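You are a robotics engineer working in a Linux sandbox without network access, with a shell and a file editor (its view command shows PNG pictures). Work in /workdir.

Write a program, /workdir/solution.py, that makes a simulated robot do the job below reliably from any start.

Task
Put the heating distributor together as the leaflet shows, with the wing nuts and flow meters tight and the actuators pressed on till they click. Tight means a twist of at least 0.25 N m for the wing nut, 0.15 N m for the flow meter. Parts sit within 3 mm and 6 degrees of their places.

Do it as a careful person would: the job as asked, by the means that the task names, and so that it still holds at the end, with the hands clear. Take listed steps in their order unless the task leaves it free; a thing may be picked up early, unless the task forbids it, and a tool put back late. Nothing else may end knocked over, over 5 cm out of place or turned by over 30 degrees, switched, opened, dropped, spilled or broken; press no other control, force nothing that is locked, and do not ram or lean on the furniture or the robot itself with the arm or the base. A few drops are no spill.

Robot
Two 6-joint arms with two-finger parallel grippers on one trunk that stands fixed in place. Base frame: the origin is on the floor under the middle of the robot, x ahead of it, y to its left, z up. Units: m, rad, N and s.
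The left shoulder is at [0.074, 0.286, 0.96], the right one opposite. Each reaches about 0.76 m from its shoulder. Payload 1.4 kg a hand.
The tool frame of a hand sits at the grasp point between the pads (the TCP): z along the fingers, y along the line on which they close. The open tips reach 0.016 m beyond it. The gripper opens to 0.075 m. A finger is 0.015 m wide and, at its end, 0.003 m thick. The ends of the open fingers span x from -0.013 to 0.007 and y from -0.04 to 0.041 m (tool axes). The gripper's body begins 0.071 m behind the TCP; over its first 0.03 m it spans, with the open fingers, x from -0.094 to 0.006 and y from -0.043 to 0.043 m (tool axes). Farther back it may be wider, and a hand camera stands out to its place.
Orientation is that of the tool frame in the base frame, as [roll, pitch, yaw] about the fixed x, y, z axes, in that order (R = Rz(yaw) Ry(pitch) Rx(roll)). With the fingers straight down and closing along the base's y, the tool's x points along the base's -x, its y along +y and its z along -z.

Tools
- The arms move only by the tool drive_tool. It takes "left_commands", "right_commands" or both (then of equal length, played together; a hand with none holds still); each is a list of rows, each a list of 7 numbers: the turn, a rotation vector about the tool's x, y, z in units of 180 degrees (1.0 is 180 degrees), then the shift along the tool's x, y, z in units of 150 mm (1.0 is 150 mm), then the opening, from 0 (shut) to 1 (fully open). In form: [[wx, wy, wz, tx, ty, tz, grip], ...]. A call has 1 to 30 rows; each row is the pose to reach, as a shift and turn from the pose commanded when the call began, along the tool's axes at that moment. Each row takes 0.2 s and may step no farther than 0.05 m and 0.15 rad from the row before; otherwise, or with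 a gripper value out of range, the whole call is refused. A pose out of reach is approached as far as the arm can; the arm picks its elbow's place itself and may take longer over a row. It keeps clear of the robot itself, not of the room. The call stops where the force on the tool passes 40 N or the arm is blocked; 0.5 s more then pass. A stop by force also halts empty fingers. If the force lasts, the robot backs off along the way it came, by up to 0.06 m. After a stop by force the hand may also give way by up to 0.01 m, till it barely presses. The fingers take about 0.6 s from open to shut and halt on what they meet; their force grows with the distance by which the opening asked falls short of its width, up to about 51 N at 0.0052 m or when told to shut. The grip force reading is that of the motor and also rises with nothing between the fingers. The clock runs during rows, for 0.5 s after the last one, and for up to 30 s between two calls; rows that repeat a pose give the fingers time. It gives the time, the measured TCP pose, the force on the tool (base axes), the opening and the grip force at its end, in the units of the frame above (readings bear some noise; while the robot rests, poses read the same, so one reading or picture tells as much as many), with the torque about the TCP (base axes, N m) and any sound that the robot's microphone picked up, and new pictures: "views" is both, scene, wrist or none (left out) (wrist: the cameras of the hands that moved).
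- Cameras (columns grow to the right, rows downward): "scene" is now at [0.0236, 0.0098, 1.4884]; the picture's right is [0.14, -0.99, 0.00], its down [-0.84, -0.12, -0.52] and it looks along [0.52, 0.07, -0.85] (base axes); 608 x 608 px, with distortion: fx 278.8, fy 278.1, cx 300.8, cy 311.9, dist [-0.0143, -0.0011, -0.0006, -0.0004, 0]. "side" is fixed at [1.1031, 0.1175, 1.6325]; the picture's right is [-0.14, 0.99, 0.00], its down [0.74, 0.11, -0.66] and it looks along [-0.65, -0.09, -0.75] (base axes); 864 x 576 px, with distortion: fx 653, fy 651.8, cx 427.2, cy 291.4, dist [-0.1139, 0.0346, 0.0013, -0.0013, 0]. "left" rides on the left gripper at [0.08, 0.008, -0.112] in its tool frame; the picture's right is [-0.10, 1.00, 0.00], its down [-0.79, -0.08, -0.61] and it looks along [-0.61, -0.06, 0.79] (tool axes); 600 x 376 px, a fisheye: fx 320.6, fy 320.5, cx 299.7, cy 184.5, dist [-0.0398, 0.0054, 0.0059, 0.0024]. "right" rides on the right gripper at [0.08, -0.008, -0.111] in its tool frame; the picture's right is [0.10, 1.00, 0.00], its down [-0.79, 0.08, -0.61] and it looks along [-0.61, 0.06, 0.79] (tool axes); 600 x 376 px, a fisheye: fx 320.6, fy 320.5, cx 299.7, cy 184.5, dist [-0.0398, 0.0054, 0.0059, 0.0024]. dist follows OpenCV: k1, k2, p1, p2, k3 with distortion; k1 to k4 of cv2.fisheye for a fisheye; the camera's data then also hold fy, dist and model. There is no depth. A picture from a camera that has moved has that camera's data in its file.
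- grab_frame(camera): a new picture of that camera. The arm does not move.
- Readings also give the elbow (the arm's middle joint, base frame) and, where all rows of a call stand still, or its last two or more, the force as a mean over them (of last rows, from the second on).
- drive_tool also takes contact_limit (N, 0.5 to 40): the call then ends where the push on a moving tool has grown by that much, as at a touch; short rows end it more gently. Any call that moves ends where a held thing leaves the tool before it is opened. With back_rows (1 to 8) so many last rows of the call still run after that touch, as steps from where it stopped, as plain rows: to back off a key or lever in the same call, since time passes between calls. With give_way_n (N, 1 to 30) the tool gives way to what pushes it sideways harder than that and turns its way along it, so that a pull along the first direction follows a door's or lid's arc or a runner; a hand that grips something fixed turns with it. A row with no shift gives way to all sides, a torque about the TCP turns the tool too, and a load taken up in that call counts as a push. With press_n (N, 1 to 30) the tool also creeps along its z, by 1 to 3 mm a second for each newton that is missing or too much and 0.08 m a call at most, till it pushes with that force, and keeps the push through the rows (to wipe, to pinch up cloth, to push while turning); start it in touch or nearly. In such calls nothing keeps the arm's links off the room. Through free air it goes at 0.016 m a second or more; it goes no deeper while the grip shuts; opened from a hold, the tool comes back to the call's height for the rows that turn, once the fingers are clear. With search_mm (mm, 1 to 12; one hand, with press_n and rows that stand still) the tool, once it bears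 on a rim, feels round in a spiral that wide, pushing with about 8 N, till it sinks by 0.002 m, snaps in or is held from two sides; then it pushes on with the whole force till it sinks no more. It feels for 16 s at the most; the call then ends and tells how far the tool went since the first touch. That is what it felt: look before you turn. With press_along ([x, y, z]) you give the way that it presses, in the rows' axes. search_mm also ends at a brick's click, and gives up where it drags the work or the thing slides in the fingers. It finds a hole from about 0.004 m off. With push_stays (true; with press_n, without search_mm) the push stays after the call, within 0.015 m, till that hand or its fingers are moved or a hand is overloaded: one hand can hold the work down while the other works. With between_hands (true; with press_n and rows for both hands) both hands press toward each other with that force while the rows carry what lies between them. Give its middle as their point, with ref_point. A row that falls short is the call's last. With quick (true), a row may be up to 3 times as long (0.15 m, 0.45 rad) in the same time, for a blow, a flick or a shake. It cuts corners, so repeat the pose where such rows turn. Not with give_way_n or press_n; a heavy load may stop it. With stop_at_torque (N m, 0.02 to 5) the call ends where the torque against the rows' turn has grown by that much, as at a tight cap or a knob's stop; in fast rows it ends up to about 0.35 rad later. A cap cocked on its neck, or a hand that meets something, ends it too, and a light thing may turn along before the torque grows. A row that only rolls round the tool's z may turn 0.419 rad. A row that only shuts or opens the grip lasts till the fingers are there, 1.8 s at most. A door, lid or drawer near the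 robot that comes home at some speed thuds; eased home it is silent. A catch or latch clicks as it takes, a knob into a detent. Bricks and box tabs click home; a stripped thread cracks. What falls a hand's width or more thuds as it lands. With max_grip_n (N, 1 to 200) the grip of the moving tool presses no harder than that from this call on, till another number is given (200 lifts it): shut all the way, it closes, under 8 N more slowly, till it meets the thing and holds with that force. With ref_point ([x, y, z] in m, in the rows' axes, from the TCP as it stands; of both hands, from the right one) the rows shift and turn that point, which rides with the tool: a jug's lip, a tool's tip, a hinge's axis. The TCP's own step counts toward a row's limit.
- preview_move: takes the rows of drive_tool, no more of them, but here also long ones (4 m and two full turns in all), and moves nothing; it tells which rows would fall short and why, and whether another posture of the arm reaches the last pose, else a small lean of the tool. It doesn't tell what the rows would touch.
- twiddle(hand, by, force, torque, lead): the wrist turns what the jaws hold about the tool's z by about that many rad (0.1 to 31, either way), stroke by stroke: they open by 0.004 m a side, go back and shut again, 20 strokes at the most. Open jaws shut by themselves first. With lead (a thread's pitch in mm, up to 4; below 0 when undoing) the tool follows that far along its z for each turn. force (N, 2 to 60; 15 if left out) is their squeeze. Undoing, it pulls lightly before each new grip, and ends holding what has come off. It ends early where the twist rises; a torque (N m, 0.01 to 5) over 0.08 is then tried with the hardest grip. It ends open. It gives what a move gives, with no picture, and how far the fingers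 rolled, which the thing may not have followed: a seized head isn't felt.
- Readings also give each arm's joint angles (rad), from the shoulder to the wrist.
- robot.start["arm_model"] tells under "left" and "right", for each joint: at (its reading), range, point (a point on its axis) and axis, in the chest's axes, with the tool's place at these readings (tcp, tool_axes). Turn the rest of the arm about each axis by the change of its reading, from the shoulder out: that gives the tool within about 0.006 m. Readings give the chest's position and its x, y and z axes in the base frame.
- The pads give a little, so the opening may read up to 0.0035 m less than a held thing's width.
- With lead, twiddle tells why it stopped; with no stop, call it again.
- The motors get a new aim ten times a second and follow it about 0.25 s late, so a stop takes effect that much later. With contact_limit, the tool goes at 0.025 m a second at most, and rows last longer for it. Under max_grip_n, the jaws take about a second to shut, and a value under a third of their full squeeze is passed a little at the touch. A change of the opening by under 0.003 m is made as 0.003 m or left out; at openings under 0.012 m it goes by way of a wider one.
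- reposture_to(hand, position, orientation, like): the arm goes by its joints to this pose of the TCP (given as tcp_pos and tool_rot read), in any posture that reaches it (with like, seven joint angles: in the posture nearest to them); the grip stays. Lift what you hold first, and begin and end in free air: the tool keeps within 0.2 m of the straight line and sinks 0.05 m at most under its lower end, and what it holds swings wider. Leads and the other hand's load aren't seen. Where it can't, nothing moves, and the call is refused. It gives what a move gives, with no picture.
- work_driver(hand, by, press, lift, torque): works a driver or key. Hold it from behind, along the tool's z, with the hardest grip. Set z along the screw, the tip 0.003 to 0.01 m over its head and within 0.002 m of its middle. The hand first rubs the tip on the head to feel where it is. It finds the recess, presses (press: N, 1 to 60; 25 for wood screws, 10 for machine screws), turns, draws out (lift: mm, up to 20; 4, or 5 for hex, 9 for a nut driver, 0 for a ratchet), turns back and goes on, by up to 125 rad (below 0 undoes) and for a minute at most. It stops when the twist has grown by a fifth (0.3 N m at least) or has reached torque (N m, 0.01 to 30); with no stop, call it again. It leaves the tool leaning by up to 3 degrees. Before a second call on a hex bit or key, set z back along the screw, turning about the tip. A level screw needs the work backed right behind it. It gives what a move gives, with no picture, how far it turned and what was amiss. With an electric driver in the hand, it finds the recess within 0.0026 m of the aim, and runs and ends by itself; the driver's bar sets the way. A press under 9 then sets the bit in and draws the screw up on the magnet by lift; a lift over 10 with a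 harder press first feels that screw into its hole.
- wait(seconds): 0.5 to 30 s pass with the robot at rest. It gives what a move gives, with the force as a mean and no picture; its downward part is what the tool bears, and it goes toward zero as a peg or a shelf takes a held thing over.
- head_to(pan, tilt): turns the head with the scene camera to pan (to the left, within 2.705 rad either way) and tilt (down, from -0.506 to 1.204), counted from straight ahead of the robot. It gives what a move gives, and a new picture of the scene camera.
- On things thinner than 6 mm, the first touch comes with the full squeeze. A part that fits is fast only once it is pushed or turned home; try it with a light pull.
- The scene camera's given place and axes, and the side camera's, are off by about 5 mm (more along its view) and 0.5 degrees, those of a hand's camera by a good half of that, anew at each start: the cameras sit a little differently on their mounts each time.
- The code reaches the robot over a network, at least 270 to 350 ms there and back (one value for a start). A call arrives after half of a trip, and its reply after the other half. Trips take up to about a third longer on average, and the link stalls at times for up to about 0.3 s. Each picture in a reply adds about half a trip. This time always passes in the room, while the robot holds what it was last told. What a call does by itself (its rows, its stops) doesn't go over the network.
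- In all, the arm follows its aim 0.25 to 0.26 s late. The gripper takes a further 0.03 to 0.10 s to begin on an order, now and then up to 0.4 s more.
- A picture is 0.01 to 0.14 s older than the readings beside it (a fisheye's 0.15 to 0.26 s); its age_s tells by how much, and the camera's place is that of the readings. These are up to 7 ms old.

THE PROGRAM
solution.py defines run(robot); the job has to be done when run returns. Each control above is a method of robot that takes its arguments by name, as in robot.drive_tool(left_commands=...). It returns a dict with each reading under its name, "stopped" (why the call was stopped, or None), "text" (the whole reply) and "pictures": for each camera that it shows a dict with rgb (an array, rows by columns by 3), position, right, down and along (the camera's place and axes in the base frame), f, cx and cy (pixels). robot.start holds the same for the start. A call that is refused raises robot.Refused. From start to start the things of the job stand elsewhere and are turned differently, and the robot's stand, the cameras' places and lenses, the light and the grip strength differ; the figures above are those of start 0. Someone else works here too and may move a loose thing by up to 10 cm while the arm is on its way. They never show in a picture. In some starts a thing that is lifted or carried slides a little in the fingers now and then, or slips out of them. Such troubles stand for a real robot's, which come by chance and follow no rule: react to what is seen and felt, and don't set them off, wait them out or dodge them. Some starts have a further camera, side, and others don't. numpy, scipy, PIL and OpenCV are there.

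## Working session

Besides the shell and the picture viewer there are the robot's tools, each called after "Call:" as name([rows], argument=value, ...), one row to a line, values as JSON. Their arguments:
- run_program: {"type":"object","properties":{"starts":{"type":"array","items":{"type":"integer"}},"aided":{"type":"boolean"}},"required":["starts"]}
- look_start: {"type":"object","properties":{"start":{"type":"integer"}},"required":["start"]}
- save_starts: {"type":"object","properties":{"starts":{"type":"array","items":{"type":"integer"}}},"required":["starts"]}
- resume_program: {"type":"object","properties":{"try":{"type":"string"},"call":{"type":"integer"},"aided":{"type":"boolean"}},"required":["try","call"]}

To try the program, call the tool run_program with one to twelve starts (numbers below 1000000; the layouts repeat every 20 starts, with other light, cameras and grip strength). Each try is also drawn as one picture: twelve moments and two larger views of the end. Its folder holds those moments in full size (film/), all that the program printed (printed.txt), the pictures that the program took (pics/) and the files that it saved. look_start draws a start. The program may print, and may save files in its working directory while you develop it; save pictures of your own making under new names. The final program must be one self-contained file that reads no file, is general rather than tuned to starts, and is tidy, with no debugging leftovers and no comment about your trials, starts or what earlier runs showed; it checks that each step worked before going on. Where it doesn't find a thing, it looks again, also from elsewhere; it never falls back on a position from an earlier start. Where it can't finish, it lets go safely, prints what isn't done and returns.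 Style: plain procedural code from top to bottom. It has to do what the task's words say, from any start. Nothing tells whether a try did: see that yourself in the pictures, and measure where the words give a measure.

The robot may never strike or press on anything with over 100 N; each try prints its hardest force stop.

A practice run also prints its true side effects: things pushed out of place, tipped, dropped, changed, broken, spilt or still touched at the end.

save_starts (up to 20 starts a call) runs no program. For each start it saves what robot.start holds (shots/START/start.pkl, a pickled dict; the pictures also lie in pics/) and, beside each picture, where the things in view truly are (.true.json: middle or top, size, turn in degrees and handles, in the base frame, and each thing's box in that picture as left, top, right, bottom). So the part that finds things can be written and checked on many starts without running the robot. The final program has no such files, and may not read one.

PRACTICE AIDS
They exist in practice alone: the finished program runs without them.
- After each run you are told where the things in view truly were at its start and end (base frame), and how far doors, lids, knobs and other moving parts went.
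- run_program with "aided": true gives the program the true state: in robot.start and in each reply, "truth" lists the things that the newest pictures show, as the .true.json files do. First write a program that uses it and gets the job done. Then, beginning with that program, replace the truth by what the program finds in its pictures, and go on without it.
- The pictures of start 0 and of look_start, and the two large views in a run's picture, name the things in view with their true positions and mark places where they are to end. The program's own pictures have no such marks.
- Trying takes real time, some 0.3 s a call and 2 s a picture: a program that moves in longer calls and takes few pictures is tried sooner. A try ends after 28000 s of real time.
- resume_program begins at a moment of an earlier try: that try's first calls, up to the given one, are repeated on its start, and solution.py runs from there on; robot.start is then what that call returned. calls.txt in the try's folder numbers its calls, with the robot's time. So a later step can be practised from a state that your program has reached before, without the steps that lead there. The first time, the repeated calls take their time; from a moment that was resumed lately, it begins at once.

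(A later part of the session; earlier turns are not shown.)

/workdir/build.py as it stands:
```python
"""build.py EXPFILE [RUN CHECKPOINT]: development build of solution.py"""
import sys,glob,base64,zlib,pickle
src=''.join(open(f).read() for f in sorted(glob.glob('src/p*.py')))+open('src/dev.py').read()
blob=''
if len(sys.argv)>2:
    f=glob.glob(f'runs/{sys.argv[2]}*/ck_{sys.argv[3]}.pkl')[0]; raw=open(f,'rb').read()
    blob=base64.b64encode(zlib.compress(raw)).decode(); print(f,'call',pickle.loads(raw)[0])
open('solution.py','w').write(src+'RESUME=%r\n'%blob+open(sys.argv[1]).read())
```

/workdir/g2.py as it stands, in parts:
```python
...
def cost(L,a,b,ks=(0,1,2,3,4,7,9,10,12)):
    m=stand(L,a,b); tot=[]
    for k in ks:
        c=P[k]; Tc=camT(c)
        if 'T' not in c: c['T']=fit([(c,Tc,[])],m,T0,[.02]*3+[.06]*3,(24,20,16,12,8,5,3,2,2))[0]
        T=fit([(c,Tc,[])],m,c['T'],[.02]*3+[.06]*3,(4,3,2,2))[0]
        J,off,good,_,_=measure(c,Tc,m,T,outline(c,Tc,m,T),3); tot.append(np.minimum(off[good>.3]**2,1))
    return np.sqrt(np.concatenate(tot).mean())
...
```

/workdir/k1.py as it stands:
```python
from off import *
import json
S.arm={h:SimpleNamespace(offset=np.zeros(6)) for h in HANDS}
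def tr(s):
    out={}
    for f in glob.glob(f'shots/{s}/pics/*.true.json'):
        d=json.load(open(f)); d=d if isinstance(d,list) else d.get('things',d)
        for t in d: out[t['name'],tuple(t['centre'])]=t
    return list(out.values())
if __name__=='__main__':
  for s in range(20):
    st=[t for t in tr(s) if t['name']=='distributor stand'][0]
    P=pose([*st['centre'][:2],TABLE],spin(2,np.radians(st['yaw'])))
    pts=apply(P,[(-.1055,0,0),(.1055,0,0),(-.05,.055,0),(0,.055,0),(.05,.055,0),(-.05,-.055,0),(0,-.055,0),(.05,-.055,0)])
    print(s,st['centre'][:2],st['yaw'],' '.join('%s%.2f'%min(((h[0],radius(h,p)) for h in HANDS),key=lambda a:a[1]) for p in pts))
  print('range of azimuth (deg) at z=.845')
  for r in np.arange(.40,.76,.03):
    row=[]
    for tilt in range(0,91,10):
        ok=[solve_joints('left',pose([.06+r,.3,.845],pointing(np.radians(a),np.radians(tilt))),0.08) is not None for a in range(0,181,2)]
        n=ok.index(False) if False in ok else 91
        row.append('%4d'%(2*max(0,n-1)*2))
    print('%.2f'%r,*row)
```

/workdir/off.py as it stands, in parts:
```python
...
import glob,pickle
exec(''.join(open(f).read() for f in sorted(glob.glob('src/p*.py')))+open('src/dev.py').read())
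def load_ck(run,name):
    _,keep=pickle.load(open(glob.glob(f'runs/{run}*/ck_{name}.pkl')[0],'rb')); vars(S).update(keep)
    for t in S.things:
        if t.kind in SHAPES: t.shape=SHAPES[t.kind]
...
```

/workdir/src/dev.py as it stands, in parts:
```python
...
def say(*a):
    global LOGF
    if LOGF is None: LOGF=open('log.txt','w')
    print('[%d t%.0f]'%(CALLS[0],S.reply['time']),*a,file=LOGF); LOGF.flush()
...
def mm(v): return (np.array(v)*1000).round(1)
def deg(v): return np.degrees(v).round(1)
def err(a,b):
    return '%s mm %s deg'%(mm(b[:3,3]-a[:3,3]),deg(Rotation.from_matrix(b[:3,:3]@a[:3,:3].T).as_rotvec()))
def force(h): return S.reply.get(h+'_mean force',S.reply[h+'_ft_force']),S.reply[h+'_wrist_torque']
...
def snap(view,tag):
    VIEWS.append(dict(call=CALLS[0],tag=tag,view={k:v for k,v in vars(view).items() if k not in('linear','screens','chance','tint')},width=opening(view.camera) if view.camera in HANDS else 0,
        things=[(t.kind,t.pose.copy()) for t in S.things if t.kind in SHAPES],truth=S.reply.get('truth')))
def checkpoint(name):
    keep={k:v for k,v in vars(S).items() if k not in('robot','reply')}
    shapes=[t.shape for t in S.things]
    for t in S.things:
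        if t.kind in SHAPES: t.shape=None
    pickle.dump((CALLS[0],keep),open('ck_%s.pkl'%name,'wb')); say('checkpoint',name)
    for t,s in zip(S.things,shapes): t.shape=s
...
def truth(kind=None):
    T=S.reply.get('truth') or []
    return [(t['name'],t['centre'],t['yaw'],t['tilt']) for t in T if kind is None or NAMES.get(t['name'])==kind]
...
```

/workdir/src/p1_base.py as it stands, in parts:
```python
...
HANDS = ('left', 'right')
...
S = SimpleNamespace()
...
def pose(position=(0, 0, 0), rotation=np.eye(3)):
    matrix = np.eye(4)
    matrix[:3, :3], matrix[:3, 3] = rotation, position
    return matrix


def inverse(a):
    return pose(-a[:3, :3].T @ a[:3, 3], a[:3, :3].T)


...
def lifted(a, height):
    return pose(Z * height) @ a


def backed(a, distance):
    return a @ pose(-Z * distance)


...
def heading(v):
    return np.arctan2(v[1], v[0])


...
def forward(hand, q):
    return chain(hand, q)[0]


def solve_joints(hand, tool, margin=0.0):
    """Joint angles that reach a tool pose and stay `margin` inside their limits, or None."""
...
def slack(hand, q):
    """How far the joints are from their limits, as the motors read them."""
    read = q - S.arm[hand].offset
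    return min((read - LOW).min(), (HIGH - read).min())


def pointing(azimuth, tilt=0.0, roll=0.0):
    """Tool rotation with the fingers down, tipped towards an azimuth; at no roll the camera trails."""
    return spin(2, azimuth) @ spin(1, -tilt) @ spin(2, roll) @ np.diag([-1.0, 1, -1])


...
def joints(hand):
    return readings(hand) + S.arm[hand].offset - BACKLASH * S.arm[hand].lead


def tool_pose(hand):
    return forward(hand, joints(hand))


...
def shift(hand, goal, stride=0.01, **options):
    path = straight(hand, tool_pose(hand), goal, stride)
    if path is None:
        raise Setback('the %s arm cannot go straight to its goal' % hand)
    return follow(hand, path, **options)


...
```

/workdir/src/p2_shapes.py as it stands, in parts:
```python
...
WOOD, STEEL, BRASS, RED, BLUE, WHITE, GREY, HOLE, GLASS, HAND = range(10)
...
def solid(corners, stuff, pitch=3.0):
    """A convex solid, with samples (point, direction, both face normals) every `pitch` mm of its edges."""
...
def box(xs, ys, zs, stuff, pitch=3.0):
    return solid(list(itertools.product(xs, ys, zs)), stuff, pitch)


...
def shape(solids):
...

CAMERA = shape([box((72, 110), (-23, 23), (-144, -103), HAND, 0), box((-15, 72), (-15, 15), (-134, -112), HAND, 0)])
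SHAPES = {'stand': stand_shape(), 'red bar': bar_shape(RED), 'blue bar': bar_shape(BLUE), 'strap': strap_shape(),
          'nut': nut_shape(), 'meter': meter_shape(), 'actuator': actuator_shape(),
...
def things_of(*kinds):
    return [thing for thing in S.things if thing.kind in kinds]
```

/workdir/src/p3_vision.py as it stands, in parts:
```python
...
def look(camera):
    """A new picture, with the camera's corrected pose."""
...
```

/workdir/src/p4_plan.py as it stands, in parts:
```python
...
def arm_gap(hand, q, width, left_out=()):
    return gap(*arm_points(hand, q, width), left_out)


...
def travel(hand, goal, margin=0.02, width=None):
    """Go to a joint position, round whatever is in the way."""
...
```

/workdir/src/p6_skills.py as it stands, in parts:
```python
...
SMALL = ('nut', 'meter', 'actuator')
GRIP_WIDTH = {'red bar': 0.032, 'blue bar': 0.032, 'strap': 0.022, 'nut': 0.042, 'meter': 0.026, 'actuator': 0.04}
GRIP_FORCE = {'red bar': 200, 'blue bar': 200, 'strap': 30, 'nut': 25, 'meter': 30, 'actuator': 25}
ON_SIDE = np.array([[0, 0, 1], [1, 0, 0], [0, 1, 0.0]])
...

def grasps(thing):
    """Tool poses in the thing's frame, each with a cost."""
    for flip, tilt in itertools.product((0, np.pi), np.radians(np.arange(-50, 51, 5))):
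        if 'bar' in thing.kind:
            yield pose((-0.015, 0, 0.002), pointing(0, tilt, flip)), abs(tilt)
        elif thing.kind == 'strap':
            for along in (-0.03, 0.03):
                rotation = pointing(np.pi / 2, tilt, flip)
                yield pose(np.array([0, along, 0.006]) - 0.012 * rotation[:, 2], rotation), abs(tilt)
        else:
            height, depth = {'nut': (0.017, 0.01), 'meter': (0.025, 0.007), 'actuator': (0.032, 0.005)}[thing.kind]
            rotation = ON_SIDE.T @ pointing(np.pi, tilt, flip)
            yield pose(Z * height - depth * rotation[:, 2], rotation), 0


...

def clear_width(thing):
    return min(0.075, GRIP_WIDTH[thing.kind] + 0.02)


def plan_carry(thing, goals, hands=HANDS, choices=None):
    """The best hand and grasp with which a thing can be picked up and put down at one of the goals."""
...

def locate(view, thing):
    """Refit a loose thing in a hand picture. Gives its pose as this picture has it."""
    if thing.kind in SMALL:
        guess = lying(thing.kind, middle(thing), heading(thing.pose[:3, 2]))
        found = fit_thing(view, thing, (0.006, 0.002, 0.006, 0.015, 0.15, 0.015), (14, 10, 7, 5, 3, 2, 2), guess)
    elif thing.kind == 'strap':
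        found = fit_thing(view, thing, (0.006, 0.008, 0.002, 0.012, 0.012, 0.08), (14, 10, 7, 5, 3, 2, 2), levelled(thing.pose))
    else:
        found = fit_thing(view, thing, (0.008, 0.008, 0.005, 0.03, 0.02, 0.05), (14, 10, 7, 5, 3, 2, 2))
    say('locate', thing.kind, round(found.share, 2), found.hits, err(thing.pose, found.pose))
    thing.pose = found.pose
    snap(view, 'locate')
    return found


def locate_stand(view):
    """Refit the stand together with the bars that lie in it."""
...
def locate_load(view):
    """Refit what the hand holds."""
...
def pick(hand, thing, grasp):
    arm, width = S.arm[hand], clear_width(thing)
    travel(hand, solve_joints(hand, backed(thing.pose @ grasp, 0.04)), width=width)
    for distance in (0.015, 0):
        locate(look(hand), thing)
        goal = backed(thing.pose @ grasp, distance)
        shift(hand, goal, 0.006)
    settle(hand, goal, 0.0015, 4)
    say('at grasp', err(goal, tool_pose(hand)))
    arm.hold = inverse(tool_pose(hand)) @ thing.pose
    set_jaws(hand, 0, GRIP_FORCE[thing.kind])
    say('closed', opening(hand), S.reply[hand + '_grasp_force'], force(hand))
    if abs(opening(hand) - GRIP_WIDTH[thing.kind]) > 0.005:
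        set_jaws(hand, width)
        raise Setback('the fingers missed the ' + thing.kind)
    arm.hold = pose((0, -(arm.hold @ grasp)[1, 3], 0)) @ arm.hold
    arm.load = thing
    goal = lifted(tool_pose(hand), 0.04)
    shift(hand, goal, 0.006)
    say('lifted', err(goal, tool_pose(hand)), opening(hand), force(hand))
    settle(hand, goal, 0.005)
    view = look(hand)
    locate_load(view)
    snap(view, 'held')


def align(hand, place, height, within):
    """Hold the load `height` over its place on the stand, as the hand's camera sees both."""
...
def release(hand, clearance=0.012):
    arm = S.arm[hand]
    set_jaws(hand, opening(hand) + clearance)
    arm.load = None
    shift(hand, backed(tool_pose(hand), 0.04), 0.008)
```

```bash
cd /workdir
python3 - <<'E'
import re
s=open('src/p2_shapes.py').read()
old=s[s.index("CAMERA = shape("):s.index("SHAPES = {")]
new='''CAMERA = shape([solid([(x, y, z) for x, z in ((69.7, -120), (90.3, -104), (85.6, -140.5), (106, -124.6)) for y in (-21, 21)],
                      HAND, 0), box((-15, 72), (-15, 15), (-134, -114), HAND, 0)])
'''
s=s.replace(old,new)
open('src/p2_shapes.py','w').write(s)
s=open('src/p6_skills.py').read()
s=s.replace("'red bar': 0.032, 'blue bar': 0.032","'red bar': 0.034, 'blue bar': 0.034")
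s=s.replace("""            yield pose((-0.015, 0, 0.002), pointing(0, tilt, flip)), abs(tilt)
""","""            for along in (-0.015, -0.04, -0.065):
                yield pose((along, 0, 0.002), pointing(0, tilt, flip)), abs(tilt) + 30 * abs(along + 0.015)
""")
open('src/p6_skills.py','w').write(s)
s=open('src/dev.py').read()
s+='''_follow=follow
def follow(hand,path,width=None,free=True,**o):
    q0=joints(hand); l0=S.arm[hand].lead.copy(); r=_follow(hand,path,width,free,**o)
    if VERB[0]: say('    follow',len(path),'want',mm(path[-1]-q0),'miss',mm(joints(hand)-path[-1]),'lead',l0.round(1),err(forward(hand,path[-1]),tool_pose(hand)),force(hand)[0])
    return r
VERB=[1]
'''
open('src/dev.py','w').write(s)
E
cat > t.py <<'E'
from off import *
load_ck('009','cal')
stand=things_of('stand')[0]
for k,y in (('red bar',.055),('blue bar',-.055)):
    b=things_of(k)[0]; p=plan_carry(b,[stand.pose@pose((0,y,.06))]); print(k,p)
    if p: b.pose=p.goal
for t in S.things: print(t.kind,t.pose[:3,3],deg(heading(t.pose[:3,2] if t.kind in SMALL else t.pose[:3,0])))
E
python3 t.py
```

```text
red bar namespace(hand='left', grasp=array([[-0.9659,  0.    ,  0.2588, -0.015 ],
       [ 0.    ,  1.    ,  0.    ,  0.    ],
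       [-0.2588,  0.    , -0.9659,  0.002 ],
       [ 0.    ,  0.    ,  0.    ,  1.    ]]), goal=array([[-0.008 ,  1.    ,  0.    ,  0.4982],
       [-1.    , -0.008 ,  0.    ,  0.3557],
       [ 0.    ,  0.    ,  1.    ,  0.8   ],
       [ 0.    ,  0.    ,  0.    ,  1.    ]]), score=np.float64(3.0349599085083914))
blue bar None
stand [0.4432 0.3562 0.74  ] -90.5
red bar [0.4982 0.3557 0.8   ] -90.5
blue bar [0.445  0.7543 0.792 ] 1.0
strap [0.46  0.556 0.74 ] 105.0
strap [0.249 0.259 0.74 ] 7.0
nut [0.4672 0.1957 0.748 ] -52.0
nut [ 0.4505 -0.0764  0.748 ] 18.0
meter [0.2611 0.404  0.7531] 148.0
actuator [0.4618 0.1234 0.7601] -36.0
meter [0.3202 0.0481 0.7531] 85.0
actuator [0.2496 0.1416 0.7601] -135.0
meter [ 0.2514 -0.0382  0.7531] 125.0
actuator [0.5588 0.0646 0.7601] 3.0
holder [0.368 0.066 0.74 ] -102.0
other [ 0.3   -0.195  0.74 ] -90.0
other [ 0.3   -0.237  0.74 ] -90.0
other [ 0.275 -0.505  0.74 ] -90.0
other [ 0.325 -0.505  0.74 ] -90.0
other [ 0.32  -0.645  0.74 ] -90.0
rest [0.446  0.7103 0.74  ] 1.0
```

```bash
cd /workdir; cat > t.py <<'E'
from off import *
load_ck('009','cal')
stand=things_of('stand')[0]
things_of('red bar')[0].pose=stand.pose@pose((0,.055,.06))
b=things_of('blue bar')[0]; start=b.pose; goal=stand.pose@pose((0,-.055,.06))
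for along,z in ((-.015,.002),(-.015,.009),(-.065,.002),(-.065,.009)):
  for tilt in range(25,61,5):
    g=pose((along,0,z),pointing(0,np.radians(tilt),0)); row=[]
    for P,w in((start,.054),(goal,.046)):
        b.pose=P
        for T in (P@g,backed(P@g,.04),lifted(P@g,.04)):
            q=solve_joints('left',T,-1)
            row.append('   --   ' if q is None else '%5.2f %4.1f'%(slack('left',q),1000*arm_gap('left',q,w)))
    print(along,z,tilt,' | '.join(row), None if q is None else q.round(2))
E
python3 t.py
```

```text
-0.015 0.002 25    --    |    --    |    --    |  0.10  6.3 |  0.05  8.0 |  0.10  8.0 [0.3  0.43 1.86 1.   0.41 1.91]
-0.015 0.002 30    --    |  0.17 10.3 |    --    |  0.04  6.3 | -0.02  7.8 |  0.04  8.2 [0.34 0.47 1.82 1.05 0.49 1.97]
-0.015 0.002 35  0.37 -5.1 |  0.48 10.2 |  0.22 12.1 | -0.03 -5.1 | -0.09  7.7 | -0.03  8.5 [0.38 0.51 1.78 1.11 0.56 2.03]
-0.015 0.002 40  0.57 -8.4 |  0.66 10.2 |  0.48 12.4 | -0.09 -8.4 | -0.17  7.7 | -0.09  9.0 [0.41 0.56 1.73 1.18 0.63 2.1 ]
-0.015 0.002 45  0.71 -9.4 |  0.80  2.3 |  0.65 11.2 | -0.17 -9.4 | -0.25  2.3 | -0.17  9.5 [0.45 0.61 1.68 1.26 0.69 2.18]
-0.015 0.002 50  0.82 -19.8 |  0.82  4.4 |  0.78 -0.8 | -0.25 -19.8 | -0.33  4.4 | -0.25 -0.8 [0.48 0.67 1.63 1.35 0.74 2.26]
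-0.015 0.002 55  0.77 -13.1 |  0.74  4.0 |  0.77 -11.0 | -0.34 -13.1 | -0.42 -0.3 | -0.34 -11.0 [0.51 0.74 1.57 1.44 0.79 2.35]
-0.015 0.002 60  0.70 -18.5 |  0.66  1.3 |  0.70 -5.5 | -0.44 -18.5 | -0.52 -4.3 | -0.44 -5.5 [0.53 0.81 1.51 1.55 0.84 2.45]
-0.015 0.009 25    --    |    --    |    --    |  0.10  6.4 |  0.05 11.2 |  0.10 11.8 [0.3  0.42 1.84 1.02 0.41 1.91]
-0.015 0.009 30    --    |  0.10 13.5 |    --    |  0.04  6.4 | -0.02  9.8 |  0.04 11.2 [0.34 0.45 1.81 1.08 0.49 1.97]
-0.015 0.009 35  0.35  1.9 |  0.46 13.0 |  0.17 13.3 | -0.03  1.9 | -0.09  8.3 | -0.03 10.9 [0.38 0.5  1.77 1.14 0.56 2.03]
-0.015 0.009 40  0.55 -9.9 |  0.64 11.3 |  0.46 13.4 | -0.09 -9.9 | -0.17  8.0 | -0.09 10.7 [0.41 0.55 1.72 1.21 0.63 2.1 ]
-0.015 0.009 45  0.70 -4.6 |  0.79  6.5 |  0.63 13.8 | -0.17 -4.6 | -0.25  6.5 | -0.17 10.5 [0.45 0.6  1.67 1.28 0.69 2.18]
-0.015 0.009 50  0.82 -13.6 |  0.82  5.0 |  0.77  6.2 | -0.25 -13.6 | -0.33  5.0 | -0.25  6.2 [0.48 0.66 1.62 1.37 0.74 2.26]
-0.015 0.009 55  0.77 -14.9 |  0.74  4.0 |  0.77 -6.6 | -0.34 -14.9 | -0.42  4.0 | -0.34 -6.6 [0.51 0.73 1.57 1.46 0.79 2.35]
-0.015 0.009 60  0.70 -18.0 |  0.66  6.0 |  0.70 -6.1 | -0.44 -18.0 | -0.52 -2.9 | -0.44 -6.1 [0.53 0.8  1.51 1.57 0.84 2.45]
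-0.065 0.002 25  0.39  8.6 |  0.42 10.3 |  0.22 12.2 | -0.04 -0.0 | -0.09  8.0 | -0.04  8.0 [0.43 0.51 1.74 1.09 0.39 2.05]
-0.065 0.002 30  0.57  8.6 |  0.56 10.3 |  0.47 12.1 | -0.10 -3.6 | -0.15  7.8 | -0.10  8.2 [0.47 0.55 1.69 1.16 0.46 2.11]
-0.065 0.002 35  0.71  8.6 |  0.69 10.2 |  0.63 12.1 | -0.16 -7.0 | -0.22  7.7 | -0.16  8.5 [0.5  0.6  1.63 1.24 0.52 2.17]
-0.065 0.002 40  0.82  8.4 |  0.80 10.2 |  0.75 12.4 | -0.23 -10.0 | -0.29  7.7 | -0.23  9.0 [0.53 0.66 1.57 1.32 0.58 2.24]
-0.065 0.002 45  0.88  5.6 |  0.86 10.2 |  0.86 12.5 | -0.30 -9.1 | -0.36  7.7 | -0.30  9.5 [0.56 0.72 1.51 1.41 0.64 2.31]
-0.065 0.002 50  0.80  1.8 |  0.77  9.7 |  0.80 12.5 | -0.38 -6.6 | -0.44  7.7 | -0.38 10.2 [0.59 0.79 1.44 1.5  0.69 2.39]
-0.065 0.002 55  0.72  0.8 |  0.69  7.7 |  0.72 12.5 | -0.46 -4.5 | -0.52  5.9 | -0.46 10.2 [0.61 0.86 1.37 1.61 0.73 2.47]
-0.065 0.002 60  0.64 -2.4 |  0.61  0.6 |  0.64 12.8 | -0.55 -4.5 | -0.61  0.6 | -0.55  8.1 [0.64 0.94 1.29 1.72 0.76 2.55]
-0.065 0.009 25  0.37  8.9 |  0.39 13.5 |  0.17 13.7 | -0.04  3.4 | -0.09 11.2 | -0.04 11.8 [0.43 0.5  1.73 1.11 0.39 2.05]
-0.065 0.009 30  0.56  8.9 |  0.54 13.5 |  0.44 13.5 | -0.10 -1.1 | -0.15  9.8 | -0.10 11.2 [0.47 0.54 1.68 1.18 0.46 2.11]
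-0.065 0.009 35  0.69  8.8 |  0.66 13.0 |  0.61 13.3 | -0.16 -5.6 | -0.22  8.3 | -0.16 10.9 [0.5  0.59 1.62 1.26 0.52 2.17]
-0.065 0.009 40  0.81  8.8 |  0.78 11.3 |  0.74 13.4 | -0.23 -9.3 | -0.29  8.0 | -0.23 10.7 [0.53 0.65 1.56 1.34 0.58 2.24]
-0.065 0.009 45  0.88  8.8 |  0.86 10.3 |  0.85 13.8 | -0.30 -9.1 | -0.36  7.8 | -0.30 10.5 [0.56 0.71 1.5  1.43 0.64 2.31]
-0.065 0.009 50  0.80  6.7 |  0.77 10.3 |  0.80 13.4 | -0.38 -6.6 | -0.44  7.8 | -0.38 10.4 [0.59 0.78 1.43 1.53 0.69 2.39]
-0.065 0.009 55  0.72  3.2 |  0.69 10.2 |  0.72 13.3 | -0.46 -4.5 | -0.52  7.8 | -0.46 10.6 [0.61 0.85 1.36 1.63 0.73 2.47]
-0.065 0.009 60  0.64 -0.4 |  0.61  7.6 |  0.64 13.1 | -0.55 -2.7 | -0.61  6.7 | -0.55 10.4 [0.64 0.92 1.28 1.74 0.76 2.55]
```

```bash
cd /workdir; python3 - <<'E'
s=open('src/p6_skills.py').read()
a=s.index("def grasps(thing):"); b=s.index("def locate(view")
s=s[:a]+'''def tip_grasp(point, rotation, down, width, cost):
    """A grasp with the fingertips' corner that reaches farthest `down` at a point of the thing."""
    corner = max(TIPS, key=lambda tip: rotation @ tip @ down)
    return SimpleNamespace(tool=pose(point - rotation @ corner, rotation), width=width, cost=cost)


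@functools.lru_cache(None)
def grasps(kind):
    """Ways to hold a thing: the tool's pose in the thing's frame, the width between the pads, and a cost."""
    found = []
    for tilt in np.radians(np.arange(-35, 61, 5)):
        if 'bar' in kind:
            for turn in (0, np.pi):
                found.append(SimpleNamespace(tool=pose((-0.015, 0, 0.004), pointing(turn, tilt)), width=0.034, cost=abs(tilt)))
            for turn in np.radians([45, 60, 75, 90, 105, 120, 135, -45, -60, -75, -90, -105, -120, -135]):
                found.append(tip_grasp(Z * 0.0185, pointing(turn, tilt), -Z, 0.026, 0.5 + abs(tilt) + abs(np.cos(turn))))
        elif kind == 'strap':
            for side, along in itertools.product((-1, 1), (-0.03, 0.03)):
                found.append(tip_grasp(np.array([0, along, 0.003]), pointing(side * np.pi / 2, tilt), -Z, 0.022, abs(tilt)))
        else:
            height, depth, width = {'nut': (0.017, 0.01, 0.042), 'meter': (0.025, 0.007, 0.026), 'actuator': (0.032, 0.005, 0.04)}[kind]
            for turn in (0, np.pi):
                rotation = ON_SIDE.T @ pointing(turn, tilt)
                found.append(SimpleNamespace(tool=pose(Z * height - depth * rotation[:, 2], rotation), width=width, cost=0))
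    return found


def reachable(hand, tools, width, margin=0.12):
    """A score for tool poses that the arm can all take with room to spare, or None."""
    path = []
    for tool in tools:
        path.append(solve_joints(hand, tool, margin))
        if path[-1] is None:
            return None
    room = arm_gap(hand, path[0], width)
    if room < -0.001 or any(arm_gap(hand, q, width) < -0.001 for q in path[1:]):
        return None
    return min(room, 0.008) / 0.008 + min(min(slack(hand, q) for q in path), 0.4) / 0.4


def clear_width(grasp):
    return min(0.075, grasp.width + 0.018)


def plan_carry(thing, goals, hands=HANDS, choices=None):
    """The best hand and grasp with which a thing can be picked up and put down at one of the goals."""
    best, start = None, thing.pose
    for hand, grasp in itertools.product(hands, choices or grasps(thing.kind)):
        tool, width = start @ grasp.tool, clear_width(grasp)
        pick_score = reachable(hand, [tool, backed(tool, 0.04), lifted(tool, 0.04)], width)
        for goal in goals if pick_score is not None else ():
            thing.pose, tool = goal, goal @ grasp.tool
            score = reachable(hand, [tool, lifted(tool, 0.04), backed(tool, 0.03)], width - 0.006)
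            thing.pose = start
            if score is not None and (best is None or pick_score + score - grasp.cost > best.score):
                best = SimpleNamespace(hand=hand, grasp=grasp, goal=goal, score=pick_score + score - grasp.cost)
    return best


'''+s[b:]
s=s.replace("GRIP_WIDTH = {'red bar': 0.034, 'blue bar': 0.034, 'strap': 0.022, 'nut': 0.042, 'meter': 0.026, 'actuator': 0.04}\n","TIPS = np.array([[0.0059, 0, 0.016], [-0.0075, 0, 0.0145]])\n")
s=s.replace("clear_width(thing)","clear_width(grasp)").replace("thing.pose @ grasp,","thing.pose @ grasp.tool,").replace("GRIP_WIDTH[thing.kind]","grasp.width").replace("(arm.hold @ grasp)","(arm.hold @ grasp.tool)")
open('src/p6_skills.py','w').write(s)
E
cat > e2.py <<'E'
def put(thing,place_options,height,within,depth,choices=None):
    stand=things_of('stand')[0]
    t=time.time(); plan=plan_carry(thing,[stand.pose@p for p in place_options],choices=choices); h=plan.hand; arm=S.arm[h]
    say('plan',thing.kind,h,plan.score,plan.grasp.tool[:3,2],time.time()-t); place=inverse(stand.pose)@plan.goal
    pick(h,thing,plan.grasp)
    travel(h,solve_joints(h,lifted(plan.goal,height+0.012)@inverse(arm.hold)))
    goal=align(h,place,height,within)
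    end=lifted(goal,-height-depth)@inverse(arm.hold)
    shift(h,end,0.003,free=False)
    say('down',err(end,tool_pose(h)),force(h))
    view=look(h); locate_load(view); locate_stand(view); snap(view,'down'); say('seated',err(place,inverse(stand.pose)@thing.pose),truth(thing.kind),truth('stand'))
    release(h)
    view=look(h); locate(view,thing); thing.place=None; p=thing.pose; locate_stand(view); thing.place=inverse(stand.pose)@p; say('placed',err(place,thing.place),truth(thing.kind),truth('stand'))
E
cat > e3.py <<'E'
def main():
    for kind,y in(('red bar',.055),('blue bar',-.055)):
        put(things_of(kind)[0],[pose((0,y,0.0615))],0.026,(0.0015,0.02),0.006,[g for g in grasps(kind) if g.width<.03])
    checkpoint('bars')
E
cat e1.py e2.py e3.py > exp.py; python3 build.py exp.py 009 cal
```

```text
runs/009_start5/ck_cal.pkl call 43
```

Call:
resume_program(try="009_start5", call=43, aided=true)

```text
start 5: the program ran to its end; ended at 257 s after 74 calls; force stops 0; side effects: none; picture: runs/011_start5/film.png
truly, at the start (base frame, m): distributor stand middle [0.44, 0.36, 0.793], turned -90.0 degrees; red flow bar middle [0.427, 0.666, 0.788], turned 1.0 degrees; blue return bar middle [0.425, 0.754, 0.788], turned 1.0 degrees; clamp strap middle [0.46, 0.556, 0.747], turned 105.0 degrees; clamp strap middle [0.249, 0.259, 0.747], turned 7.0 degrees; wing nut middle [0.474, 0.187, 0.748], turned 38.0 degrees; wing nut middle [0.461, -0.073, 0.748], turned 108.0 degrees; flow meter middle [0.234, 0.421, 0.753], turned -122.0 degrees; valve actuator middle [0.483, 0.108, 0.76], turned 54.0 degrees; flow meter middle [0.323, 0.08, 0.753], turned 175.0 degrees; valve actuator middle [0.231, 0.123, 0.76], turned -45.0 degrees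; flow meter middle [0.233, -0.012, 0.753], turned -145.0 degrees; valve actuator middle [0.585, 0.066, 0.76], turned 93.0 degrees; meter holder middle [0.368, 0.066, 0.751], turned -102.0 degrees; thumb screw middle [0.3, -0.195, 0.762], turned -90.0 degrees; thumb screw middle [0.3, -0.237, 0.762], turned -90.0 degrees
truly, at the end (base frame, m): distributor stand middle [0.44, 0.36, 0.793], turned -90.0 degrees; red flow bar middle [0.496, 0.377, 0.804], turned -90.0 degrees; blue return bar middle [0.401, 0.379, 0.821], turned -97.0 degrees; clamp strap middle [0.46, 0.556, 0.747], turned 105.0 degrees; clamp strap middle [0.249, 0.259, 0.747], turned 7.0 degrees; wing nut middle [0.474, 0.187, 0.748], turned 38.0 degrees; wing nut middle [0.461, -0.073, 0.748], turned 108.0 degrees; flow meter middle [0.234, 0.421, 0.753], turned -122.0 degrees; valve actuator middle [0.483, 0.108, 0.76], turned 54.0 degrees; flow meter middle [0.323, 0.08, 0.753], turned 175.0 degrees; valve actuator middle [0.231, 0.123, 0.76], turned -45.0 degrees; flow meter middle [0.233, -0.012, 0.753], turned -145.0 degrees; valve actuator middle [0.585, 0.066, 0.76], turned 93.0 degrees; cable entry plate middle [0.275, -0.505, 0.753], turned -90.0 degrees; distributor leaflet middle [0.68, 0.373, 0.873], turned -88.0 degrees; cable entry plate middle [0.325, -0.505, 0.753], turned -90.0 degrees
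```

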